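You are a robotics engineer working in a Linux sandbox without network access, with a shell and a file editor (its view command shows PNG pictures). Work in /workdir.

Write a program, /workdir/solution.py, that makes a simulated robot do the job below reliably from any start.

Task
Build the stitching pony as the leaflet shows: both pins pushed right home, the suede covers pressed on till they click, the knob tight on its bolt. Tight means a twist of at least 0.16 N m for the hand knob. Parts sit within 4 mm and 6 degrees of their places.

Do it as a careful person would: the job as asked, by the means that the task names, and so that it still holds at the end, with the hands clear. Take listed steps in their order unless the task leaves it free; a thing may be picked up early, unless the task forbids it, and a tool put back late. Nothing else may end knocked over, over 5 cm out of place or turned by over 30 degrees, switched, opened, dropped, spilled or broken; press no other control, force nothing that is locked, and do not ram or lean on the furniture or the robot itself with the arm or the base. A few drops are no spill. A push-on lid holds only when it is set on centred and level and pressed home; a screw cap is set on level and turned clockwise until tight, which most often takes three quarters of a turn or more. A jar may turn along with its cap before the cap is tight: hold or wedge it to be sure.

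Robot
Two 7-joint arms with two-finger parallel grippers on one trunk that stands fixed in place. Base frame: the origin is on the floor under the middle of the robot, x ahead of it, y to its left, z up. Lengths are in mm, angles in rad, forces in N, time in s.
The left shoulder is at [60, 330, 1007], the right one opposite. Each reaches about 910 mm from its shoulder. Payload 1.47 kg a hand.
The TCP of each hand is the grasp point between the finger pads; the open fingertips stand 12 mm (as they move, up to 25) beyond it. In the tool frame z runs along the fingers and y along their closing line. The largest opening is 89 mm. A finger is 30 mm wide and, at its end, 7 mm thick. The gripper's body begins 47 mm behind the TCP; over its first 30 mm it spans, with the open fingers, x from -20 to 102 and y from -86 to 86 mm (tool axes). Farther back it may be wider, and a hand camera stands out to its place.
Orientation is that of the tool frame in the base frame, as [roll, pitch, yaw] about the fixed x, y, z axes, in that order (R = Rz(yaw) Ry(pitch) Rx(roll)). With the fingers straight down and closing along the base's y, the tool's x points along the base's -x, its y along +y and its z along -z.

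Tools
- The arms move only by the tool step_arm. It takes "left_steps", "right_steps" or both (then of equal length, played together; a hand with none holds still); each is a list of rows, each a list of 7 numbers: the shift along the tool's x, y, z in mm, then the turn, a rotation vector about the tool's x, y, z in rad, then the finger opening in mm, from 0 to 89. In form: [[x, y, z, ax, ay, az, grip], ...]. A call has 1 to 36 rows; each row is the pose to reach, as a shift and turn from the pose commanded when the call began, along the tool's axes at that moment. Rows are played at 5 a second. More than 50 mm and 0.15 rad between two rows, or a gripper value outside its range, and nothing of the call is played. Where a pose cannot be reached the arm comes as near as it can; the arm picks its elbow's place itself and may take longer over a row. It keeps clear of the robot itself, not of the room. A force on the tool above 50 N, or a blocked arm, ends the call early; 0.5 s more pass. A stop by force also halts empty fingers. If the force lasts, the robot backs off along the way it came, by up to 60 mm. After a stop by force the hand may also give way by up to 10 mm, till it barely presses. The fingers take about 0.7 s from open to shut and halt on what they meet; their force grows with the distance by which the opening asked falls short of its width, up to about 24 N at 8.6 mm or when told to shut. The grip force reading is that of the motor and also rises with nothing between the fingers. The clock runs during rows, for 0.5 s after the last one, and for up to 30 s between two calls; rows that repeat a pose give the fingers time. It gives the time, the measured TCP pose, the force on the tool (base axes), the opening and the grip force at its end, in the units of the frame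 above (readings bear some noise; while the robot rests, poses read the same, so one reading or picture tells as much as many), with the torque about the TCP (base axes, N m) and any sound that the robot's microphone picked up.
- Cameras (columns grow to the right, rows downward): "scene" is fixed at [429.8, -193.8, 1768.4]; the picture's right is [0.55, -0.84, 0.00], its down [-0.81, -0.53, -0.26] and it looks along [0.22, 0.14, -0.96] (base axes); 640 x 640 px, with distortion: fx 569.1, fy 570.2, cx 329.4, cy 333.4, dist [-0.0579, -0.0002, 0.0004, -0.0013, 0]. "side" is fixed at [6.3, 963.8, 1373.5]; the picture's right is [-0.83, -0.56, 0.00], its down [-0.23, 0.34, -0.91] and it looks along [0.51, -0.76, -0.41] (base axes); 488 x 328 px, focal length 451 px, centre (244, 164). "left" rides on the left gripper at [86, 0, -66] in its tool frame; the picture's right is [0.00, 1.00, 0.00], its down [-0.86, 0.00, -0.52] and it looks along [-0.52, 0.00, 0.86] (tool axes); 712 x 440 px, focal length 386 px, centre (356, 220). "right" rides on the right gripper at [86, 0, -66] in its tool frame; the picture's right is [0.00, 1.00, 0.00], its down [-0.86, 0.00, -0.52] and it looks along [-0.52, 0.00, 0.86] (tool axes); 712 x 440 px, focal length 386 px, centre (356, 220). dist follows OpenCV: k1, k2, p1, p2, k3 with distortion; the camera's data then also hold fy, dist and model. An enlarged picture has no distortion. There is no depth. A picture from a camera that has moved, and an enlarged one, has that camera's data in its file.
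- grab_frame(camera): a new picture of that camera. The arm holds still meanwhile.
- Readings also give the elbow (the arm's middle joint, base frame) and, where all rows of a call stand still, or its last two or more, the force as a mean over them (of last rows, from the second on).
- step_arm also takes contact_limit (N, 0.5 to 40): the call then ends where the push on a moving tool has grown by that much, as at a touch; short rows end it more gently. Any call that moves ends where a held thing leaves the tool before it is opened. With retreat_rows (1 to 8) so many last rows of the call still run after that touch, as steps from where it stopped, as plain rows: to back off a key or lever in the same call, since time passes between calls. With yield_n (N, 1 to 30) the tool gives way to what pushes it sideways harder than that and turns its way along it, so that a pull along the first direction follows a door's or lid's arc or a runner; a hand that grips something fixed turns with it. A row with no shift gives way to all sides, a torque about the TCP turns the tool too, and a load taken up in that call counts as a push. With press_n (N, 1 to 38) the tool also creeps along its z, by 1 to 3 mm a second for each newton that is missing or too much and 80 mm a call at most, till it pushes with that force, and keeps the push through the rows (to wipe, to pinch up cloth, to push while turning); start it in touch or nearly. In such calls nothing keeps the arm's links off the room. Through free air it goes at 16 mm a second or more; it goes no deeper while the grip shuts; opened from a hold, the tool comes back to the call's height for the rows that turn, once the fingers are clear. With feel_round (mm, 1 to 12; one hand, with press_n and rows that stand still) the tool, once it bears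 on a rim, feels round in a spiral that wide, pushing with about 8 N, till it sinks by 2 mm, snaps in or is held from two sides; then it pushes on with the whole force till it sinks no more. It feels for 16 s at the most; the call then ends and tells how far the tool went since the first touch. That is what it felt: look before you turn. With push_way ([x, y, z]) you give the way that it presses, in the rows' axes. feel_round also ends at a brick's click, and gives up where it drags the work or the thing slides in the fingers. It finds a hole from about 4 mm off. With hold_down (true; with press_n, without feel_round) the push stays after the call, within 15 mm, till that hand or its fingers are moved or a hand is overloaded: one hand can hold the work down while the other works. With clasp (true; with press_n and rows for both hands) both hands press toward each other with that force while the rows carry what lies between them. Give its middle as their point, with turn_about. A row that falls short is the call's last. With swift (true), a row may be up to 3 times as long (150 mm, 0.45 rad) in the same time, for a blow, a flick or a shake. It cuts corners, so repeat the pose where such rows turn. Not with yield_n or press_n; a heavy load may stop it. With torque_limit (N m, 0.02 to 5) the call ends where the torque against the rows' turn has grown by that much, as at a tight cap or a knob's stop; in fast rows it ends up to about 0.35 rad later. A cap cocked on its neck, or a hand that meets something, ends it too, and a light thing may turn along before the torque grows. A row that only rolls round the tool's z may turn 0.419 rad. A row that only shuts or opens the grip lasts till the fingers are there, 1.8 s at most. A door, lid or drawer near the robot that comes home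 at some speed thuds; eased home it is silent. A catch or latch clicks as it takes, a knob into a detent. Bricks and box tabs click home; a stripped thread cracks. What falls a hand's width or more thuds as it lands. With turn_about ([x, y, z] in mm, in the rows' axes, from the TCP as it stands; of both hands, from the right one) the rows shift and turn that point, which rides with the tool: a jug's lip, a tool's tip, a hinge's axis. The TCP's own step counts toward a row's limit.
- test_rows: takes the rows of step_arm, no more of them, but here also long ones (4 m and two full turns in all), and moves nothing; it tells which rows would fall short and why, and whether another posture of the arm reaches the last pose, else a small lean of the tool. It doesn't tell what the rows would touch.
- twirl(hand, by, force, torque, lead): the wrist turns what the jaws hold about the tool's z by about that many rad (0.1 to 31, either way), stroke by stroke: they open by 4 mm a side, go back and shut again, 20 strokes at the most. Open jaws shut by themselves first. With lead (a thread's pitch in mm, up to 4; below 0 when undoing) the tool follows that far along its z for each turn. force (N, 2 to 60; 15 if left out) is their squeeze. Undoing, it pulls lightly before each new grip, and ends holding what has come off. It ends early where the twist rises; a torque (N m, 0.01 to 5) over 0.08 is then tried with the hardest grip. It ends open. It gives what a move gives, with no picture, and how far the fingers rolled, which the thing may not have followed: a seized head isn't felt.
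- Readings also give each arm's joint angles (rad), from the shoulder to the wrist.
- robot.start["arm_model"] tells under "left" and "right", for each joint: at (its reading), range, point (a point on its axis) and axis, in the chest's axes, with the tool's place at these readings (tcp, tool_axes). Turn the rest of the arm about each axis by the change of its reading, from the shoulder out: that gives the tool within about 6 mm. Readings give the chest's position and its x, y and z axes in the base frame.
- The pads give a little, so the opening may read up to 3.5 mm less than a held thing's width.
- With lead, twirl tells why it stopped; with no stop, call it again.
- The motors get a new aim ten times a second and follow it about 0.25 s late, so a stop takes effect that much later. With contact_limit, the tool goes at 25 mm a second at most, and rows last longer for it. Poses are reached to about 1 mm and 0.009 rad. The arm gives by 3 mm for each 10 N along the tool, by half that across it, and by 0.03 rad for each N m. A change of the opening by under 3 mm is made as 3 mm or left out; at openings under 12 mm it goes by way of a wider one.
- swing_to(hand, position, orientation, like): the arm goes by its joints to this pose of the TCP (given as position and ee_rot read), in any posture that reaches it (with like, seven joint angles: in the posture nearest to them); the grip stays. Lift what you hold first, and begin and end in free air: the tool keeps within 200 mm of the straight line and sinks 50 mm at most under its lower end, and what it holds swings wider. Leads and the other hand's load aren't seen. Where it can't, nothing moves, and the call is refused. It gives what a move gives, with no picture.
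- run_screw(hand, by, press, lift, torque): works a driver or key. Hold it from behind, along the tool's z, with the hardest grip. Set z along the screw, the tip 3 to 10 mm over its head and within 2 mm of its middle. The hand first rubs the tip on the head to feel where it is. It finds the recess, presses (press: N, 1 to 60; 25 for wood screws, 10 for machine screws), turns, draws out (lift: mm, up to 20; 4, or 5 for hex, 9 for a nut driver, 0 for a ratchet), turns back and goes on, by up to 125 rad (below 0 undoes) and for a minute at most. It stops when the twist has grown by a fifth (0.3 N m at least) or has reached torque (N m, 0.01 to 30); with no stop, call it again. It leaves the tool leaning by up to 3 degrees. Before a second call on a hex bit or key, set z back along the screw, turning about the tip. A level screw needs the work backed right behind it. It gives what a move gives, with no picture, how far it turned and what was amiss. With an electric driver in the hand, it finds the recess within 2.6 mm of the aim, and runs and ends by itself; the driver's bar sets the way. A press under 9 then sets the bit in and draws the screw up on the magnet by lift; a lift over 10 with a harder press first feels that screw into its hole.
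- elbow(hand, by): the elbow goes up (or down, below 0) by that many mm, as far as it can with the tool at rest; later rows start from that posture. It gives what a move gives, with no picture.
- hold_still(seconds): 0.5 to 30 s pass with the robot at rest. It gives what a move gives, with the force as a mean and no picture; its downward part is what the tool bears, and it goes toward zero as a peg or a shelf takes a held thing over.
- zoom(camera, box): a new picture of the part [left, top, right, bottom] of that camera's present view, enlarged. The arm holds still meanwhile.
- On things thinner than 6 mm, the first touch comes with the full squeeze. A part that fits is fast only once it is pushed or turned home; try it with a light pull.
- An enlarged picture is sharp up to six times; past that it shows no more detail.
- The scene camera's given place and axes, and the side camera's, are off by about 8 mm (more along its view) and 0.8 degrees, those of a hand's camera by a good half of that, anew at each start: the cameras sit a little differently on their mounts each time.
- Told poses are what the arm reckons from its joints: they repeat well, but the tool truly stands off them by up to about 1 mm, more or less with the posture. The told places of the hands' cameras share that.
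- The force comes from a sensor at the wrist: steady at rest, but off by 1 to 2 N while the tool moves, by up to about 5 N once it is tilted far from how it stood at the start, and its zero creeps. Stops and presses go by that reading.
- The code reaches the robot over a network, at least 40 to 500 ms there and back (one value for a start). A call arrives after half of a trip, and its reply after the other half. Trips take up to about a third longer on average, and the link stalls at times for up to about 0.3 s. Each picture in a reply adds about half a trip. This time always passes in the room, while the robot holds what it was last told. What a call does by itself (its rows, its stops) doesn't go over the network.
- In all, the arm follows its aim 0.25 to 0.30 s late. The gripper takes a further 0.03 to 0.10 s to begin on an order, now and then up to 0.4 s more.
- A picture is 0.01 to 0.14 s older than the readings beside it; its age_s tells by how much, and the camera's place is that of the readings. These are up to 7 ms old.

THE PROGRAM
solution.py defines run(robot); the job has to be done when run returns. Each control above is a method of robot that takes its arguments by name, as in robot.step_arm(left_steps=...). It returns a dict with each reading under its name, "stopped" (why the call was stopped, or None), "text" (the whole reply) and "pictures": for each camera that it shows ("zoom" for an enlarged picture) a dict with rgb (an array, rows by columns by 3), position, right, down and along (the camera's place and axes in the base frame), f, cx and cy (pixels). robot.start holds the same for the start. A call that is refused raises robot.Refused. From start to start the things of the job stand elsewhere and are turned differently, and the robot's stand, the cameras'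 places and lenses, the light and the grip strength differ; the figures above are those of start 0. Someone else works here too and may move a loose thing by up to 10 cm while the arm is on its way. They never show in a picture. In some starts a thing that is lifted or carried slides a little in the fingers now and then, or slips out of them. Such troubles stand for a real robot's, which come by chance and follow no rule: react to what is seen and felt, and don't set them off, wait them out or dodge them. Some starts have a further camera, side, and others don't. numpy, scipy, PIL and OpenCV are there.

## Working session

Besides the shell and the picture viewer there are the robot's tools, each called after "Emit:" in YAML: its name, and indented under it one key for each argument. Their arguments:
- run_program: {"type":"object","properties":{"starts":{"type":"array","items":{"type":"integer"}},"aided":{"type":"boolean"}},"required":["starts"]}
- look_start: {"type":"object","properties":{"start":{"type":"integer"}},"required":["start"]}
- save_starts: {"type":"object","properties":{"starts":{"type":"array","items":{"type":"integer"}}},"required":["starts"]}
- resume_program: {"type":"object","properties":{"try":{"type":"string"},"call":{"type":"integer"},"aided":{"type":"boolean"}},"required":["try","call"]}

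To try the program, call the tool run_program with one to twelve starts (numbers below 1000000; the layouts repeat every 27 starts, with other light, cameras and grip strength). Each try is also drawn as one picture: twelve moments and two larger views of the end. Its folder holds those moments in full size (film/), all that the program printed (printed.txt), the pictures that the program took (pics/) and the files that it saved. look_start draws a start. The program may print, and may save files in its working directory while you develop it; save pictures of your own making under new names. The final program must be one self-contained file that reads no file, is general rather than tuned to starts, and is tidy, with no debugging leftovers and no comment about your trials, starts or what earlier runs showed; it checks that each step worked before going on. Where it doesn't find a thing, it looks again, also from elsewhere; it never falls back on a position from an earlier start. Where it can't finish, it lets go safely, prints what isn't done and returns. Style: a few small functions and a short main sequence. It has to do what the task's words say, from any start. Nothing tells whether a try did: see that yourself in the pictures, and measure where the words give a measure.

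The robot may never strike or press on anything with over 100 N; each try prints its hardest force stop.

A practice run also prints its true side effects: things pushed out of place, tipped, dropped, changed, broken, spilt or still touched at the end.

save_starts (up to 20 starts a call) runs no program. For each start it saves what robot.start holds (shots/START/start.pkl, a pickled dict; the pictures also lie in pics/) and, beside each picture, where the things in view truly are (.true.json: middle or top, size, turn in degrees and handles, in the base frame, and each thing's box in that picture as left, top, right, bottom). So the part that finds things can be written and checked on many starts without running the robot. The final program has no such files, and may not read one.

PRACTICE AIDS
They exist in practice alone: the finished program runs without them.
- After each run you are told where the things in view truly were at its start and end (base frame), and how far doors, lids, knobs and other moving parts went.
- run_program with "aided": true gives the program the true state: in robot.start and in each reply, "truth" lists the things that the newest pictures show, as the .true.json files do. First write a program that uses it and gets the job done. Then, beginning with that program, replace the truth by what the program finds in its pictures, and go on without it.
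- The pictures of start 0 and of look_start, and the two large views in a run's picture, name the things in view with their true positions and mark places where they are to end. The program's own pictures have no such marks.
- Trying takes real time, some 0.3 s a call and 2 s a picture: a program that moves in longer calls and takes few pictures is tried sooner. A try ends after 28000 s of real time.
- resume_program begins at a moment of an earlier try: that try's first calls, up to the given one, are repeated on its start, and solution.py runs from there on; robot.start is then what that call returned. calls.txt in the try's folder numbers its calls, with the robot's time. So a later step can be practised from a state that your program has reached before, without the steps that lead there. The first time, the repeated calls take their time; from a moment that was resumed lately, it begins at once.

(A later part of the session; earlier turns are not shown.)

```bash
cd /workdir && cat src/a_geometry.py src/b_parts.py
```

```text
import collections
import functools
import itertools

import cv2
import numpy as np
from scipy.linalg import block_diag
from scipy.sparse.csgraph import dijkstra
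from scipy.spatial import ConvexHull
from scipy.spatial.distance import cdist
from scipy.spatial.transform import Rotation

# ---------------------------------------------------------------- geometry

X, Y, Z = np.eye(3)
rad = np.radians
norm = np.linalg.norm


def unit(v):
    v = np.asarray(v, float)
    return v / np.maximum(norm(v, axis=-1, keepdims=True), 1e-12)


def pose(R=np.eye(3), p=(0, 0, 0)):
    T = np.eye(4)
    T[:3, :3], T[:3, 3] = R, p
    return T


def shift(*p):
    return pose(p=np.ravel(p))


def turn(vector, about=(0, 0, 0)):
    R = Rotation.from_rotvec(vector).as_matrix()
    return pose(R, about - R @ about)


def inv(T):
    return pose(T[:3, :3].T, -T[:3, :3].T @ T[:3, 3])


def apply(T, points):
    return np.asarray(points) @ T[:3, :3].T + T[:3, 3]


def rotvec(T):
    return Rotation.from_matrix(T[:3, :3]).as_rotvec()


def frame(z, x, p=(0, 0, 0)):
    """The pose at p with this z axis and its x axis as near to x as can be."""
    z = unit(z)
    y = unit(np.cross(z, np.asarray(x) + [1e-7, 2e-7, 3e-7]))
    return pose(np.c_[np.cross(y, z), y, z], p)


def blend(A, B, share):
    D = inv(A) @ B
    return A @ pose(turn(rotvec(D) * share)[:3, :3], D[:3, 3] * share)


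def box(xs, ys, zs):
    return np.array(list(itertools.product(xs, ys, zs)), float)


def ring(radius, z, sides=24):
    a = np.arange(sides) * 2 * np.pi / sides
    return np.c_[radius * np.cos(a), radius * np.sin(a), np.full(sides, z)]


def lathe(*profile):
    return np.vstack([ring(radius, z) for radius, z in profile])


def prism(profile, half):
    return np.array([(x, y, z) for x, z in profile for y in (-half, half)], float)


def mark(loop, normal, at):
    """The outline of a hole in the face with this normal."""
    return apply(frame(normal, Y, at), loop), np.asarray(normal, float)


def oblong(a, b):
    return np.array([(-a, -b, 0), (a, -b, 0), (a, b, 0), (-a, b, 0)], float)


class Shape:
    """A union of convex solids, with marks (outlines of holes) on their faces."""

    def __init__(self, solids, marks=(), step=3.0):
        self.hulls = [ConvexHull(s) for s in solids]
        self.planes = [np.unique(h.equations.round(5), axis=0) for h in self.hulls]
        self.corners = np.vstack(solids)
        self.low, self.high = self.corners.min(0), self.corners.max(0)
        self.middle, self.radius = (self.low + self.high) / 2, norm(self.high - self.low) / 2
        self.marks, self.step = marks, step

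    def edges(self):
        """Rows of point, tangent, the normals on both sides, and whether the edge is sharp."""
        lines = [line for hull in self.hulls for line in self._hull_lines(hull)]
        edges = self._real(self._sample(lines, self.step))
        lines = [(a, b, n, n, 1) for loop, n in self.marks for a, b in zip(loop, np.roll(loop, 1, 0))]
        return np.vstack([edges, self._sample(lines, self.step)]) if lines else edges

    def skin(self):
        """Points spread over the surface."""
        step = max(self.step, 4.0)
        skin = np.vstack([h.points[h.vertices] for h in self.hulls] + [self._skin(h, step) for h in self.hulls])
        skin = skin[self.distance(skin) > -0.3]
        return skin[np.sort(np.unique((skin / step).round(), axis=0, return_index=True)[1])]

    @functools.cache
    def spread(self, step):
        """Points on the surface, about this far apart."""
        return self.skin[np.unique((self.skin / step).round(), axis=0, return_index=True)[1]]

    @staticmethod
    def _hull_lines(hull):
        for i, others in enumerate(hull.neighbors):
            for k, j in enumerate(others):
                n, m = hull.equations[i, :3], hull.equations[j, :3]
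                if j > i and n @ m < 0.9999:
                    yield (*hull.points[np.delete(hull.simplices[i], k)], n, m, n @ m < 0.9)

    @staticmethod
    def _sample(lines, step):
        rows = []
        for a, b, n, m, sharp in lines:
            count = max(1, round(norm(b - a) / step))
            rows += [np.r_[a + (b - a) * (k + 0.5) / count, unit(b - a), n, m, sharp] for k in range(count)]
        return np.array(rows)

    def _real(self, edges):
        """Leave out the seams where two solids meet flush."""
        p, n, m = edges[:, :3], edges[:, 6:9], edges[:, 9:12]
        cos = (n * m).sum(1, keepdims=True)
        shut_n = self.distance(p + 0.1 * n - 0.3 * unit(m - cos * n)) < 0
        shut_m = self.distance(p + 0.1 * m - 0.3 * unit(n - cos * m)) < 0
        hollow = self.distance(p + 0.3 * unit(n + m)) < 0
        return edges[~(shut_n | shut_m) | (hollow & (shut_n != shut_m))]

    @staticmethod
    def _skin(hull, step):
        points = []
        for a, b, c in hull.points[hull.simplices]:
            n = int(max(norm(b - a), norm(c - a), norm(c - b)) / step) + 1
            u, v = np.triu_indices(n + 1)
            points.append(a + np.outer(u / n, b - a) + np.outer(1 - v / n, c - a))
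        return np.vstack(points)

    def distance(self, points):
        """A lower bound on the distance from the shape, below zero inside it."""
        return np.min([(planes[:, :3] @ points.T + planes[:, 3:]).max(0) for planes in self.planes], axis=0)

    def hides(self, points, eye, margin=-0.25):
        """Whether the shape, grown by the margin, lies between each point and the eye."""
        hidden = np.zeros(len(points), bool)
        for planes in self.planes:
            a = planes[:, :3] @ points.T + planes[:, 3:] - margin
            b = (planes[:, :3] @ eye + planes[:, 3] - margin)[:, None]
            t = a / np.where(np.abs(a - b) < 1e-9, 1e-9, a - b)
            enter = np.where((a > 0) & (b <= 0), t, 0).max(0)
            leave = np.where((a <= 0) & (b > 0), t, 1).min(0)
            hidden |= (enter < leave) & ~((a > 0) & (b > 0)).any(0)
        return hidden

    def outline(self, eye):
        """The edge samples that show from the eye."""
        e = self.edges
        sight = unit(eye - e[:, :3])
        a, b = (sight * e[:, 6:9]).sum(1), (sight * e[:, 9:12]).sum(1)
        e = e[((a > 0) != (b > 0)) | ((e[:, 12] > 0) & (np.minimum(a, b) > 0.12))]
        return e[~self.hides(e[:, :3], eye)]


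class Balls:
    """A union of spheres, to stand for an arm."""

    def __init__(self, centres, radii):
        self.centres, self.radii = centres, radii
        self.low, self.high = (centres - radii[:, None]).min(0), (centres + radii[:, None]).max(0)
        self.middle, self.radius = (self.low + self.high) / 2, norm(self.high - self.low) / 2

    def distance(self, points):
        return (cdist(self.centres, points) - self.radii[:, None]).min(0)

    def hides(self, points, eye, margin=0.0):
        sight, offset = points - eye, self.centres - eye
        along = offset @ unit(sight).T
        aside = (offset**2).sum(1)[:, None] - along**2
        return ((aside < (self.radii[:, None] + margin) ** 2) & (along > 0) & (along < norm(sight, axis=1))).any(0)


class Thing:
    def __init__(self, kind, T, shape=None):
        self.kind, self.T, self.shape = kind, T, shape or SHAPES[kind]

    @property
    def middle(self):
        return apply(self.T, self.shape.middle)

    def at(self, T):
        return Thing(self.kind, T, self.shape)

    def hides(self, points, eye, margin):
        back = inv(self.T)
        return self.shape.hides(apply(back, points), apply(back, eye), margin)


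def gap(points, things, cap=30.0, table=True):
    """How far the points are from the things and the table, up to the cap."""
    flat = points.reshape(-1, 3)
    gaps = np.minimum(flat[:, 2] - TABLE if table else np.full(len(flat), cap), cap)
    low, high = flat.min(0), flat.max(0)
    for thing in things:
        shape, middle = thing.shape, thing.middle
        if norm(np.clip(middle, low, high) - middle) < shape.radius + cap:
            local = (flat - thing.T[:3, 3]) @ thing.T[:3, :3]
            inside = np.abs(local - shape.middle) < (shape.high - shape.low) / 2 + cap
            near = np.flatnonzero(inside[:, 0] & inside[:, 1] & inside[:, 2])
            if len(near):
                gaps[near] = np.minimum(gaps[near], shape.distance(local[near]))
    return gaps.reshape(points.shape[:-1])


def carry(poses, points):
    """The points at each of the poses."""
    poses = np.asarray(poses)
    return points @ np.swapaxes(poses[..., :3, :3], -1, -2) + poses[..., None, :3, 3]


# ---------------------------------------------------------------- the parts and the gripper (mm)

TABLE = 740.0
SIDES = (1, -1)
HALF_TURN = turn(np.pi * Z)


def block(x, y, dx, dy, top, foot=9):
    return box((x - dx / 2, x + dx / 2), (y - dy / 2, y + dy / 2), (foot, top))


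def walls(x, y, outer, inner, top, foot=9):
    (a, b), (c, d) = outer, inner
    return [block(x, y + s * (b + d) / 4, a, (b - d) / 2, top, foot) for s in SIDES] + [
        block(x + s * (a + c) / 4, y, (a - c) / 2, d, top, foot) for s in SIDES]


def cradle(x, y, slot, floor):
    return [block(x, y, 8, slot + 8, floor)] + [block(x, y + s * (slot / 2 + 2), 8, 4, floor + 6, floor) for s in SIDES]


def bores(radius, x, y, z):
    return [mark(ring(radius, 0, 12), s * X, (s * x, k * y, z)) for s in SIDES for k in SIDES]


SHAPES = {
    "base": Shape(
        [block(0, 0, 260, 90, 18, 0), *walls(0, 0, (87.1, 75.5), (63.3, 50.7), 57.9, 18)]
        + [block(s * 23.55, 0, 16.2, 50.7, 25.8, 18) for s in SIDES],
        [mark(ring(5.1, 0, 12), Z, (-100, 0, 18)), mark(ring(19, 0), Z, (100, 0, 18))]
        + [mark(ring(5, 0, 12), s * k * X, (s * x, -12 * s, 43)) for s in SIDES for k, x in ((1, 43.55), (-1, 31.65))]),
    "spacer": Shape([np.r_[block(0, 0, 30, 50, 56, 4), block(0, 0, 28, 48, 0, 0)]], bores(4.8, 15, 12, 25)),
    "jaw": Shape(
        [np.r_[block(0, 0, 16, 50, 130, 4), block(0, 0, 13.4, 47.4, 0, 0)],
         prism([(-8, 130), (8, 130), (22, 164), (22, 170), (6, 170), (-8, 146)], 25),
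         np.r_[block(14, 0, 8, 48, 188.5, 170), block(14, 0, 5, 46, 190, 190)]],
        bores(4.8, 8, 12, 17) + [mark(oblong(5.3, 5.3), s * X, (s * 8, 0, 100)) for s in SIDES]),
    "pin": Shape([lathe((8, -20), (9, -19), (9, 0)), lathe((4, 0), (4, 66.5), (1.8, 74))], step=2),
    "cover": Shape([block(0, 0, 14.5, 54.5, 24.4, 0)], [mark(oblong(24.4, 4.5), -Z, (0, 0, 0))], step=2),
    "bolt": Shape([lathe((10, -10), (11, -9), (11, 0)), block(0, 0, 10.1, 10.1, 12, 0),
                   lathe((4, 12), (4, 84.5), (3, 85.5))], step=2),
    "washer": Shape([lathe((13.7, -2.8), (13.7, 2.8))], [mark(ring(4.6, 0), s * Z, s * 2.8 * Z) for s in SIDES], step=2),
    "knob": Shape(
        [lathe((9.5, 0), (9.5, 10)), lathe((15.7, 10), (15.7, 27))]
        + [np.r_[ring(4, 10.1, 16), ring(4, 26.9, 16)] + p for p in ring(14, 0, 6)],
        [mark(ring(4.2, 0), Z, 27 * Z), mark(ring(4.2, 0), -Z, 0 * Z)], step=2),
    "post": Shape([lathe((4.2, 0), (5, 0.8), (5, 69.2), (4.2, 70))], step=2),
    "wax": Shape([lathe((17.5, 0), (17.9, 1), (17.9, 24), (16, 26))], step=2),
    "reel": Shape([lathe((16.8, 0), (18.5, 2.7), (18.5, 43.3), (16.8, 46))],
                  [mark(ring(r, 0), s * Z, (23 + 23 * s) * Z) for r in (5.4, 9.2) for s in SIDES], step=2),
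    "jaw board": Shape(
        [block(0, 0, 240, 260, 9, 0), *walls(-70, 85, (34, 68), (18, 52), 37), *walls(20, 85, (34, 68), (18, 52), 37),
         block(85, 85, 7, 40, 19), block(85, 0, 7, 40, 19), *cradle(-70, -25, 9, 20), *cradle(-20, -25, 9, 20),
         *cradle(-40, -95, 12, 19), *cradle(15, -95, 9, 20)], step=5),
    "parts board": Shape(
        [block(0, 0, 240, 260, 9, 0), *walls(-75, -15, (15, 37), (7, 29), 16), block(0, -15, 7, 7, 15),
         block(80, -15, 28, 28, 29), block(80, 85, 8, 8, 15), *cradle(13, -95, 9, 20), *cradle(63, -95, 9, 20)], step=5),
}


def fingertip(width):
    """How far the fingertips stand beyond the TCP: they swing forward as they shut."""
    return np.sqrt(55**2 - (width / 2 - 9) ** 2) - 30.2


def pads(width):
    """The finger plates and their pads, as the hand's own camera sees them."""
    tip, arc = fingertip(width), np.linspace(0, np.pi / 2, 5)
    solids = []
    for half, end, ys in ((16, tip, (2, 6)), (15, tip - 1, (0, 2))):
        rim = [(s * (half - 5 + 5 * np.cos(a)), end - 5 + 5 * np.sin(a)) for s in SIDES for a in arc]
        rim += [(s * half, tip - 41) for s in SIDES]
        solids += [np.array([(x, s * (width / 2 + y), z) for x, z in rim for y in ys]) for s in SIDES]
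    return solids


@functools.cache
def fingers(width):
    tip, y = fingertip(width), width / 2
    solids = pads(width)
    for s in SIDES:
        solids += [box((-8.5, 8.5), (s * (y + 6), s * (y + 11)), (tip - 41, tip - 6)),
                   box((-14, 14), (s * (y + 3), s * (y + 20)), (tip - 56, tip - 37))]
    return Shape(solids)


@functools.cache
def palm(width):
    tip, y = fingertip(width), width / 2
    links = [np.r_[box((-14, 14), (s * (y + 3), s * (y + 34)), (tip - 68, tip - 52)),
                   box((-9, 9), (s * 15, s * (y + 41)), (-97, -78))] for s in SIDES]
    body = np.r_[box((-20, 30), (-40, 40), (-47,)), box((-26, 32), (-52, 52), (-80,)), ring(41, -150, 12)]
    camera = prism([(73, -72), (96, -59), (109, -84), (85, -100)], 15)
    strut = prism([(33, -115), (33, -128), (86, -94), (80, -85)], 6)
    wrist = np.r_[ring(41, -150, 12), ring(41, -200, 12)]
    return Shape([*links, body, camera, strut, wrist, box((-57, -28), (-18, 18), (-122, -78))], step=10)


@functools.cache
def hand_points(width, step):
    return np.r_[fingers(width).spread(step), palm(width).spread(1.6 * step + 4)]
```

```bash
cd /workdir && cat src/c_vision.py src/e_kinematics.py
```

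```text
# ---------------------------------------------------------------- fitting shapes to pictures

class View:
    """A picture without distortion. Its lens is a Thing whose pose corrects the camera's told place."""

    def __init__(self, picture, lens, blockers=()):
        self.rgb, self.f, self.lens, self.blockers = picture["rgb"], picture["f"], lens, list(blockers)
        self.centre = np.array([picture["cx"], picture["cy"]]) - 0.5
        axes = np.c_[picture["right"], picture["down"], picture["along"]]
        self.told = pose(Rotation.from_matrix(axes).as_matrix(), picture["position"])
        self.levels = [cv2.GaussianBlur(self.rgb.astype(np.float32), (0, 0), 0.7)]
        for _ in range(3):
            self.levels.append(cv2.pyrDown(self.levels[-1]))

    @property
    def T(self):
        return self.told @ self.lens.T

    @property
    def eye(self):
        return self.T[:3, 3]

    def project(self, points):
        local = apply(inv(self.T), points)
        return self.f * local[..., :2] / np.maximum(local[..., 2:], 1) + self.centre, local[..., 2]

    def rays(self, pixels):
        flat = (np.asarray(pixels) - self.centre) / self.f
        return unit(np.concatenate([flat, np.ones_like(flat[..., :1])], -1)) @ self.T[:3, :3].T

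    def covers(self, pixels, border=0):
        height, width = self.rgb.shape[:2]
        u, v = pixels[..., 0], pixels[..., 1]
        return (u > border) & (v > border) & (u < width - 1 - border) & (v < height - 1 - border)


def in_sight(points, eye, things, margin=1.0):
    """Which points no thing hides from the eye."""
    seen, centre = np.ones(len(points), bool), points.mean(0)
    spread, sight = norm(points - centre, axis=1).max(), centre - eye
    for thing in things:
        nearest = eye + sight * np.clip((thing.middle - eye) @ sight / (sight @ sight), 0, 1)
        if norm(thing.middle - nearest) < thing.shape.radius + spread + margin:
            seen &= ~thing.hides(points, eye, margin)
    return seen


def edge_offsets(view, pixels, tangents, reach):
    """How far (px) across each pixel's tangent the likeliest edge lies, and how sure that is."""
    level = int(np.clip(np.log2(reach / 6), 0, 3))
    scale, normals = 2**level, tangents[:, ::-1] * [1, -1]
    count = int(2 * reach / scale) + 3
    steps = np.arange(-count, count + 1) / 2
    lines = pixels[:, None] / scale + steps[:, None] * normals[:, None]
    profile = sum(cv2.remap(view.levels[level], (lines + k * tangents[:, None]).astype(np.float32), None,
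                            cv2.INTER_CUBIC, borderMode=cv2.BORDER_REPLICATE) for k in (-1.5, 0, 1.5)) / 3
    slope = norm((profile[:, 2:] - profile[:, :-2]) / (profile.mean(1, keepdims=True) + 25), axis=2)
    before, here, after, steps = slope[:, :-2], slope[:, 1:-1], slope[:, 2:], steps[2:-2]
    merit = ((here >= after) & (here > before)) * np.sqrt(here) * np.exp(-(steps * scale / reach) ** 2)
    best = np.arange(len(pixels)), merit.argmax(1)
    a, b, c = before[best], here[best], after[best]
    offsets = steps[best[1]] + np.clip((a - c) / np.minimum(a - 2 * b + c, -1e-6), -1, 1) / 4
    return offsets * scale, np.clip((b - 0.02) / 0.06, 0, 1) * (merit[best] > 0)


def match_edges(view, thing, reach, others):
    """For the thing's edges in sight: point, direction across, offset (mm), sureness and pixel size (mm)."""
    edges = thing.shape.outline(apply(inv(thing.T), view.eye))
    points = apply(thing.T, edges[:, :3])
    pixels, depth = view.project(points)
    keep = view.covers(pixels, 4) & (depth > 20)
    if keep.sum() > 2:
        keep &= in_sight(points, view.eye, others)
    if keep.sum() < 3:
        return None
    points, pixels, size = points[keep], pixels[keep], depth[keep] / view.f
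    tangents = unit(view.project(points + 0.1 * edges[keep, 3:6] @ thing.T[:3, :3].T)[0] - pixels)
    offsets, sure = edge_offsets(view, pixels, tangents, max(2.5, reach / np.median(size)))
    normals = tangents[:, ::-1] * [1, -1]
    across = np.c_[normals, -((pixels - view.centre) * normals).sum(1) / view.f] @ view.T[:3, :3].T
    return points, across, offsets * size, sure, size


def trust(turns, shifts, T=np.eye(4)):
    """The weight of a pose that is known to these standard deviations along the axes of T."""
    R = np.kron(np.eye(2), T[:3, :3])
    return R @ np.diag(np.r_[np.ones(3) * turns, np.ones(3) * shifts] ** -2.0) @ R.T


LOOSE = trust(0.15, 10)
LEVEL = trust((0.001, 0.001, 0.2), (10, 10, 0.7))
MOUNT = trust(0.015, 8)


def fit(free, views, reaches, others=()):
    """Move the free things and lenses, given with their trust, until their edges lie on the pictures' edges."""
    slots = {thing: slice(6 * k, 6 * k + 6) for k, thing in enumerate(free)}
    starts, prior = {thing: thing.at(thing.T) for thing in free}, block_diag(*free.values())
    bodies = [thing for thing in free if thing.kind != "lens"]
    for reach in reaches:
        rows = [np.zeros((1, len(prior) + 2))]
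        for view in views:
            own = [(t, []) for t in getattr(view, "marks", ()) if view.lens in free]
            for thing, rest in own + [(t, [o for o in (*others, *bodies, *view.blockers) if o is not t]) for t in bodies]:
                if found := match_edges(view, thing, reach, rest):
                    points, across, offsets, sure, size = found
                    row = np.zeros((len(points), len(prior)))
                    if thing in free:
                        row[:, slots[thing]] = np.c_[np.cross(points - thing.middle, across), across]
                    if view.lens in free:
                        R = view.told[:3, :3]
                        row[:, slots[view.lens]] = -np.c_[np.cross(points - view.eye, across) @ R, across @ R]
                    rows.append(np.c_[row, offsets, 0.1 * sure / (0.2**2 + size**2)])
        rows = np.vstack(rows)
        J, offsets, weights = rows[:, :-2], rows[:, -2], rows[:, -1]
        moved = np.concatenate([np.r_[rotvec(t.T @ inv(s.T)), t.middle - s.middle] for t, s in starts.items()])
        step = np.zeros(len(prior))
        for share in (1, 0.6, 0.4, 0.25, 0.25):
            JW = J.T * (weights / (1 + ((offsets - J @ step) / (reach * share)) ** 2) ** 2)
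            step = np.linalg.solve(JW @ J + prior, JW @ offsets - prior @ moved)
        for thing, slot in slots.items():
            thing.T = shift(step[slot][3:]) @ turn(step[slot][:3], thing.middle) @ thing.T


def agreement(thing, views, others=()):
    """The share of the thing's edges in sight that the pictures confirm."""
    marks = [np.zeros(5)]
    for view in views:
        if found := match_edges(view, thing, 1.2, [o for o in (*others, *view.blockers) if o is not thing]):
            _, _, offsets, sure, size = found
            marks.append(sure * np.exp(-((offsets / (0.6 + size)) ** 2)))
    return np.concatenate(marks).mean()


# ---------------------------------------------------------------- the arms' kinematics

UPPER, FORE, WRIST = np.array([52.5, 0, 293]), np.array([-77.5, 0, 342.5]), np.array([-76, 0, 246.8])
FLANGE = np.diag([-1.0, -1.0, 1.0])
CAMERA = frame([-0.5173, 0, 0.8558], Y, [86, 0, -66])


def about_z(angle):
    c, s, o = np.cos(angle), np.sin(angle), np.zeros_like(angle)
    return np.stack([c, -s, o, s, c, o, o, o, o + 1], -1).reshape(np.shape(angle) + (3, 3))


def about_y(angle):
    c, s, o = np.cos(angle), np.sin(angle), np.zeros_like(angle)
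    return np.stack([c, o, s, o, o + 1, o, -s, o, c], -1).reshape(np.shape(angle) + (3, 3))


class Chain:
    RADII = np.array([62, 62, 65, 65, 55, 52, 48, 48, 48, 48, 48, 48, 50, 48, 46, 44], float)

    def __init__(self, model, chest):
        self.shoulder = np.add(model["point"][0], chest)
        self.low, self.high = np.array(model["range"]).T
        self.signs = np.where(np.arange(7) % 2, 1, np.sign(model["axis"][0][2]))
        joints = self.inverse(frame(-Z, X, self.shoulder + (240, np.sign(self.shoulder[1]) * 210, 70)))
        self.rest = joints[self.awkwardness(joints, self.forward(joints)[1]).argmin()]

    def forward(self, joints):
        """The tool's poses, and the centres of the balls that cover the links."""
        q = np.moveaxis(joints * self.signs, -1, 0)
        upper = about_z(q[0]) @ about_y(q[1]) @ about_z(q[2])
        fore = upper @ about_y(q[3])
        hand = fore @ about_z(q[4]) @ about_y(q[5])
        elbow = self.shoulder + upper @ UPPER
        wrist = elbow + fore @ FORE
        tools = np.tile(np.eye(4), q[0].shape + (1, 1))
        tools[..., :3, :3], tools[..., :3, 3] = hand @ about_z(q[6]) @ FLANGE, wrist + hand @ WRIST
        balls = [self.shoulder + upper @ (0, 0, z) for z in (90, 190)]
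        balls += [elbow + upper @ (0, 30 * s, 0) for s in SIDES] + [elbow + fore @ (-77.5, 0, z) for z in (70, 150)]
        balls += [wrist + hand @ (0, y * s, 0) - fore @ (0, 0, z) for s in SIDES for y, z in ((25, 130), (45, 65), (45, 0))]
        balls += [wrist + hand @ p for p in ((0, 0, 0), (-40, 0, 10), (-76, 0, 0), (-76, 0, 45))]
        return tools, np.stack(balls, -2)

    def inverse(self, T):
        """All postures that give the tool this pose, on a grid over the last joint."""
        q7 = np.linspace(-2.9, 2.9, 160)
        hand = T[:3, :3] @ FLANGE @ about_z(-q7)
        wrist = T[:3, 3] - self.shoulder - hand @ WRIST
        cos = ((wrist**2).sum(1) - UPPER @ UPPER - FORE @ FORE) / (2 * norm(UPPER) * norm(FORE))
        q4 = np.arccos(unit(UPPER) @ unit(FORE)) + np.arccos(np.clip(cos, -1, 1))
        x, y, z = np.einsum("nij,ni->jn", hand, wrist)
        rise = (about_y(-q4) @ UPPER + FORE)[:, 2] / np.hypot(x, z)
        found = []
        for s, t in itertools.product(SIDES, SIDES):
            q6 = s * np.arccos(np.clip(rise, -1, 1)) - np.arctan2(x, z)
            q5 = np.pi - np.arctan2(y, np.cos(q6) * x + np.sin(q6) * z)
            R = hand @ about_y(-q6) @ about_z(-q5) @ about_y(-q4)
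            q1, q3 = np.arctan2(t * R[:, 1, 2], t * R[:, 0, 2]), np.arctan2(t * R[:, 2, 1], -t * R[:, 2, 0])
            q = np.c_[q1, t * np.arccos(np.clip(R[:, 2, 2], -1, 1)), q3, q4, q5, q6, q7]
            found.append(q[(np.abs(cos) < 1) & (np.abs(rise) < 1)])
        joints = (np.vstack(found) * self.signs + np.pi) % (2 * np.pi) - np.pi
        return joints[self.allows(joints)]

    def allows(self, joints):
        within = ((joints > self.low + 0.12) & (joints < self.high - 0.12)).all(1)
        return within & (np.abs(joints[:, 0]) < 2) & (joints[:, 3] > 0.55) & (np.abs(joints[:, 5] - 0.5) < 1.8)

    def strain(self, tools):
        """A quick price for tool poses near the end of the reach or pointing upward; infinite beyond it."""
        z = tools[..., :3, 2]
        axis = tools[..., :3, 3] - WRIST[2] * z - self.shoulder
        along = (axis * z).sum(-1)
        span = np.hypot(along, norm(axis - along[..., None] * z, axis=-1) + WRIST[0])
        price = np.maximum(span - 610, 0) / 20 + np.maximum(z[..., 2] + 0.3, 0) * 2 + np.maximum(-z[..., 0], 0)
        return np.where((span < 644) & (z[..., 2] < 0.3), price, np.inf)

    def awkwardness(self, joints, balls):
        limits = np.maximum(0.55 - np.minimum(joints - self.low, self.high - joints), 0).sum(-1)
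        wrist = np.maximum(np.abs(joints[..., 5] - 0.6) - 1.3, 0)
        low_elbow = np.maximum(self.shoulder[2] + 90 - balls[..., 2:4, 2].mean(-1), 0)
        twist = (joints[..., ::2] ** 2 * (0.1, 0.2, 0.04, 0.04)).sum(-1)
        return 3 * limits + 2 * wrist + 3 * np.maximum(0.85 - joints[..., 3], 0) + low_elbow / 120 + twist
```

```bash
cd /workdir && cat src/f_arms.py src/g_grasps.py
```

```text
# ---------------------------------------------------------------- the arms

class Trouble(Exception):
    """A step didn't work."""


def lens():
    return Thing("lens", np.eye(4), Balls(np.zeros((1, 3)), np.zeros(1)))


class Cell:
    """The robot's last readings and what is known of the things on the table."""

    def __init__(self, robot):
        self.robot, self.state, self.things = robot, dict(robot.start), []
        self.left, self.right = self.arms = Arm(self, "left"), Arm(self, "right")
        self.left.other, self.right.other = self.right, self.left
        self.random = np.random.default_rng(0)

    def call(self, control, **arguments):
        reply = getattr(self.robot, control)(**arguments)
        self.state.update(reply)
        for arm in self.arms:
            if arm.load:
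                arm.load.T = arm.T @ arm.hold
        return reply

    def all(self, kind):
        return [thing for thing in self.things if thing.kind == kind]


class Arm:
    def __init__(self, cell, name):
        self.cell, self.name, self.lens = cell, name, lens()
        self.chain = Chain(cell.state["arm_model"][name], cell.state["chest position"])
        self.grip, self.load, self.hold, self.claim = 89.0, None, None, []

    def read(self, key):
        return np.array(self.cell.state[f"{self.name}_{key}"])

    @property
    def T(self):
        return pose(Rotation.from_euler("xyz", self.read("ee_rot")).as_matrix(), self.read("position"))

    @property
    def joints(self):
        return self.read("joint angles")

    @property
    def width(self):
        return int(np.clip(self.read("width").round(), 0, 89))

    def body(self):
        balls = Balls(self.chain.forward(self.joints)[1], Chain.RADII)
        return [Thing("arm", np.eye(4), balls), Thing("palm", self.T, palm(self.width)), Thing("fingers", self.T, fingers(self.width))]

    def reserve(self, *poses):
        """Keep the other arm out of the room that this one needs to go to these poses."""
        self.claim = [part.at(shift(T[:3, 3] - self.T[:3, 3]) @ part.T) for T in poses for part in self.body()]

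    def obstacles(self, *but):
        return [t for t in self.cell.things if t is not self.load and t not in but] + self.other.body() + self.other.claim

    def carry(self, thing):
        self.load, self.hold = thing, thing and inv(self.T) @ thing.T

    def step(self, poses, grip=None, **options):
        self.grip = self.grip if grip is None else float(np.clip(grip, 0, 89))
        steps = [inv(self.T) @ T for T in poses]
        rows = [[*D[:3, 3].tolist(), *rotvec(D).tolist(), self.grip] for D in steps]
        return self.cell.call("step_arm", **{self.name + "_steps": rows}, **options)

    def line(self, T, pace=35, **options):
        """Move straight to the pose, by so many mm a row."""
        D = inv(self.T) @ T
        count = int(np.clip(max(norm(D[:3, 3]) / pace, norm(rotvec(D)) / 0.12) + 1, 1, 36))
        return self.step([blend(self.T, T, (k + 1) / count) for k in range(count)], **options)

    def open(self, width):
        if abs(width - self.grip) >= 1:
            self.step([self.T], width)

    def posture(self, poses, obstacles):
        """The price and joint angles of the best posture at the first pose from which the other poses can follow."""
        prices, later = np.zeros(1), None
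        for T in poses[::-1]:
            joints = self.chain.inverse(T)[::2]
            if not len(joints):
                return np.inf, None
            balls = self.chain.forward(joints)[1]
            room = (gap(balls, obstacles, 110) - Chain.RADII).min(1)
            own = self.chain.awkwardness(joints, balls) + np.where(room > 4, np.maximum(40 - room, 0) / 15, np.inf)
            prices = own / len(poses) + (0 if later is None else (prices + 2 * cdist(joints, later, "chebyshev") ** 2).min(1))
            later = joints
        best = (prices + 0.08 * np.abs(later - self.joints).sum(1)).argmin()
        return prices[best], later[best]

    def clearance(self, joints, obstacles):
        """The least gap between the arm or its load and the obstacles, at each of these postures."""
        tools, balls = self.chain.forward(joints)
        points = hand_points(self.width, 14)
        if self.load:
            points = np.r_[points, apply(self.hold, self.load.shape.spread(10))]
        return np.minimum(gap(carry(tools, points), obstacles).min(1), (gap(balls, obstacles, 100) - Chain.RADII).min(1))

    def route(self, goal):
        """Postures that lead to the goal with room to spare all the way."""
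        start, obstacles = self.joints, self.obstacles()
        ends = self.clearance(np.array([start, goal]), obstacles)

        @functools.cache
        def free(a, b, room):
            joints = np.linspace(nodes[a], nodes[b], int(np.abs(nodes[b] - nodes[a]).max() / 0.04) + 4)
            away = np.array([np.abs(joints - end).max(1) for end in (start, goal)])
            needed = np.minimum((ends[:, None] - 2 + 1.3 * room * away).min(0), room)
            return all((self.clearance(joints[k::4], obstacles) >= needed[k::4]).all() for k in (2, 0, 1, 3))

        nodes, blocked = [start, goal, self.chain.rest], collections.defaultdict(list)
        for end, lift in itertools.product((start, goal, (start + goal) / 2), ((0, 0, 50), (-20, 0, 120), (-90, 0, 220))):
            found = self.chain.inverse(shift(lift) @ self.chain.forward(end)[0])
            nodes += list(found[np.argsort(norm(found - end, axis=1))[:1]])
        for spread, room in ((0.2, 22), (0.3, 22), (0.45, 22), (0.6, 22), (0.3, 12), (0.8, 12), (0.8, 12)):
            lengths = cdist(nodes, nodes) + 0.3
            for _ in range(60):
                for a, b in blocked[room]:
                    lengths[a, b] = lengths[b, a] = np.inf
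                route, before = [0], dijkstra(lengths, indices=1, return_predecessors=True)[1]
                while before[route[-1]] >= 0:
                    route.append(before[route[-1]])
                if route[-1] != 1:
                    break
                bad = next((edge for edge in zip(route, route[1:]) if not free(*edge, room)), None)
                if not bad:
                    return [nodes[k] for k in route]
                blocked[room].append(bad)
            random = self.cell.random
            more = start + random.random((40, 1)) * (goal - start) + random.normal(0, spread, (40, 7))
            more = more[self.chain.allows(more)]
            nodes += list(more[self.clearance(more, obstacles) >= 30][:12]) if len(more) else []
        raise Trouble(f"the {self.name} arm finds no free way")

    def follow(self, route):
        """Lead the tool along the way that these postures give it."""
        rows = [self.T]
        for a, b in zip(route, route[1:]):
            tools = self.chain.forward(np.linspace(a, b, 200))[0]
            turns = np.arccos(np.clip((np.einsum("nij,nij->n", tools[1:, :3, :3], tools[:-1, :3, :3]) - 1) / 2, -1, 1))
            lengths = np.maximum(norm(np.diff(tools[:, :3, 3], axis=0), axis=1) / 44, turns / 0.125)
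            lengths = np.cumsum(np.maximum(lengths, np.abs(b - a).max() / 199 / 0.18))
            rows += list(tools[np.searchsorted(lengths, np.linspace(0, lengths[-1], int(lengths[-1]) + 2))])
        for k in range(1, len(rows), 36):
            if stopped := self.step(rows[k:k + 36])["stopped"]:
                raise Trouble(f"the {self.name} arm was stopped: {stopped}")
        0 and print("follow", self.name, len(route) - 1, len(rows), "dq", self.joints - route[-1], "q", route[-1], "off", round(norm(self.T[:3, 3] - rows[-1][:3, 3]), 1))

    def swing(self, goal):
        self.follow(self.route(goal))

    def go(self, *poses, but=()):
        """Travel to the first pose, in a posture that also suits the others."""
        price, joints = self.posture(poses, self.obstacles(*but))
        if price == np.inf:
            raise Trouble(f"a pose is beyond the {self.name} arm")
        self.swing(joints)

    def park(self):
        if np.abs(self.joints - self.chain.rest).max() > 0.2:
            self.swing(self.chain.rest)

    def picture(self, points=None):
        """What the hand's camera sees, enlarged round the points if any are given."""
        picture = self.cell.call("grab_frame", camera=self.name)["pictures"][self.name]
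        view = View(picture, self.lens, self.body()[2:] + self.other.body())
        view.marks = [Thing("pads", self.T, Shape(pads(float(self.read("width")))))] if not self.load else []
        return view

    def look(self, target, distance, direction=Z):
        """Bring the camera to where it sees the target from about this distance and direction."""
        obstacles, options = self.obstacles(), []
        screens = [t for t in obstacles if t not in self.other.claim and gap(target, [t], table=False) > 5]
        sides = np.vstack([Z] + [ring(np.sin(a), np.cos(a), 16) for a in rad([15, 30, 45, 60, 75])])
        eyes = np.vstack([target + k * distance * sides for k in (1, 1.25, 1.6)])
        prices = 3 * norm(unit(eyes - target) - unit(direction), axis=1) + 2 * norm(eyes - target, axis=1) / distance
        prices += [5 * (not in_sight(target[None], eye, screens, 4)[0]) for eye in eyes]
        rolls = spins(12) @ turn(-0.15 * X) @ inv(CAMERA)
        tools = (np.array([frame(target - eye, X, eye) for eye in eyes])[:, None] @ rolls).reshape(-1, 4, 4)
        prices = np.repeat(prices, len(rolls)) + self.chain.strain(tools) + np.maximum(-tools[:, 2, 0], 0)
        prices += 0.15 * (3 - np.einsum("nij,ij->n", tools[:, :3, :3], self.T[:3, :3]))
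        prices[gap(carry(tools, hand_points(self.width, 24)), obstacles).min(1) < 28] = np.inf
        for k in np.argsort(prices)[:300]:
            if len(options) < 14 and prices[k] < np.inf:
                price, joints = self.posture([tools[k]], obstacles)
                if price < np.inf:
                    options.append((price + prices[k] + 0.3 * norm(joints - self.joints), joints))
        if not options:
            raise Trouble(f"the {self.name} camera finds no view")
        self.swing(min(options, key=lambda option: option[0])[1])
        return self.picture()


# ---------------------------------------------------------------- choosing grasps

def spins(count, middle=None):
    turns = [turn(2 * np.pi * k / count * Z) for k in range(count)]
    return np.array(turns + ([] if middle is None else [T @ turn(np.pi * X, middle * Z) for T in turns]))


def across(degrees):
    return turn(rad(degrees) * Z)[:3, 0]


SYMMETRIES = {"base": spins(1), "spacer": spins(2), "jaw": spins(1), "pin": spins(18), "cover": spins(2), "bolt": spins(4),
              "washer": spins(18, 0), "knob": spins(6), "post": spins(12, 35), "wax": spins(18), "reel": spins(12, 23)}

# Where a part can be pinched: the point, the closing line, the width and a price.
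PINCHES = {
    "base": [((0, 0, 48), Y, 75.5, 0)] + [((0, s * 31.5, 48), Y, 12, 1) for s in SIDES] + [((s * 37.6, 0, 50), X, 12, 2) for s in SIDES],
    "spacer": [((0, 0, z), axis, width, 0) for z in (30, 46) for axis, width in ((Y, 50), (X, 30))] + [((0, 0, 28), Z, 56, 0)],
    "jaw": [((x, 0, z), Y, 50, abs(z - 105) / 50) for x, z in ((0, 65), (0, 90), (0, 115), (3, 140), (12, 160))]
           + [((0, y, 110), X, 16, 0.3) for y in (-15, 15)],
    "pin": [((0, 0, -11), Y, 18, 0), ((0, 0, 20), Y, 8, 1)],
    "cover": [((0, 0, 15), Y, 54.5, 0), ((0, 0, 15), X, 14.5, 0.3), ((0, 0, 12), Z, 24.4, 0.3)],
    "bolt": [((0, 0, -5.5), across(a), 22, 0) for a in range(0, 90, 15)] + [((0, 0, 35), across(a), 8, 1) for a in (0, 30, 60)],
    "washer": [((0, 0, 0), Y, 27.4, 0), ((11, 0, 0), Z, 5.6, 1)],
    "knob": [((0, 0, 19), Y, 32.3, 0), ((0, 0, 19), X, 36, 2)],
    "post": [((0, 0, z), Y, 10, 0) for z in (40, 58)],
    "wax": [((0, 0, 19), Y, 35.8, 0)],
    "reel": [((0, 0, z), Y, 37, 0) for z in (23, 35)],
}
PLAY = 13
HOVER = 60


def opening(width):
    return int(min(width + PLAY, 89))


@functools.cache
def grasps(kind):
    """The tool poses in the part's frame at which the hand can come in and shut on it, with their widths and prices."""
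    shape, found = SHAPES[kind], []
    for (point, axis, width, price), angle, roll, depth, aside in itertools.product(
            PINCHES[kind], rad(np.arange(0, 360, 15)), spins(2), (4.5, 9, 16), (-9, 0, 9)):
        T = frame(axis, X if axis[2] else Z, point) @ turn(angle * Z) @ frame(X, -Y) @ roll @ shift(aside, 0, depth - fingertip(width))
        coming = carry([T, T @ shift(0, 0, -25), T @ shift(0, 0, -HOVER)], hand_points(opening(width), 8)).reshape(-1, 3)
        if shape.distance(coming).min() > 2.5 and shape.distance(apply(T, hand_points(round(width) + 2, 8))).min() > 0.3:
            found.append((T, width, price + {4.5: 1.0, 9: 0.3, 16: 0}[depth] + abs(aside) / 15))
    return tuple(np.array(column) for column in zip(*found))


class Station:
    """One arm's grasps on a part at one pose, which the part reaches or leaves by way of the given shift."""

    def __init__(self, arm, thing, T, way, only=True):
        self.arm, self.thing, self.T, self.way = arm, thing, T, way
        self.obstacles, (local, self.widths, _) = arm.obstacles(thing), grasps(thing.kind)
        self.tools = (T @ SYMMETRIES[thing.kind])[:, None] @ local
        self.prices = np.where(only, arm.chain.strain(self.tools), np.inf)
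        self.checked = np.zeros(self.prices.shape, bool)
        for step, width in itertools.product((60, 14), np.unique(self.widths)):
            some = (self.prices < np.inf) & (self.widths == width)
            if some.any():
                self.prices[some] += np.where(self.room(self.tools[some], opening(width), step) > 1, 0, np.inf)

    def room(self, tools, width, step):
        return gap(carry(tools, hand_points(width, step)), self.obstacles, 10).min(-1)

    def path(self, tool):
        return tool @ shift(0, 0, -HOVER), tool, shift(self.way) @ tool

    def best(self, grasp):
        """The index of the cheapest way to use the grasp, after a closer look at it."""
        index = self.prices[:, grasp].argmin(), grasp
        if not self.checked[index]:
            self.checked[index], width = True, self.widths[grasp]
            hover, tool, away = self.path(self.tools[index])
            room = min(self.room([blend(tool, hover, k) for k in (0, 0.15, 0.4, 1)], opening(width), 4).min(),
                       self.room([blend(tool, away, k) for k in (0, 0.2, 0.5, 1)], round(width), 4).min())
            wide = gap(carry([hover, tool, away], palm(opening(width)).skin), self.obstacles).min()
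            self.prices[index] += np.inf if room < 1.5 or wide < 5 else 3 / room + 15 / wide + self.arm.posture((hover, tool, away), self.obstacles)[0]
        return index


def cheapest(pairs):
    """Among pairs of stations, the price of the best grasp that serves both, the pair, the grasp's width and both tool poses."""
    for _ in range(400):
        totals = [a.prices.min(0) + b.prices.min(0) + grasps(a.thing.kind)[2] for a, b in pairs]
        k = np.argmin([total.min() for total in totals])
        (a, b), grasp = pairs[k], totals[k].argmin()
        if totals[k][grasp] == np.inf:
            break
        i, j = a.best(grasp), b.best(grasp)
        if a.prices[i] + b.prices[j] + grasps(a.thing.kind)[2][grasp] <= totals[k][grasp] + 0.6:
            return totals[k][grasp], (a, b), a.widths[grasp], a.tools[i], b.tools[j]
    return None
```

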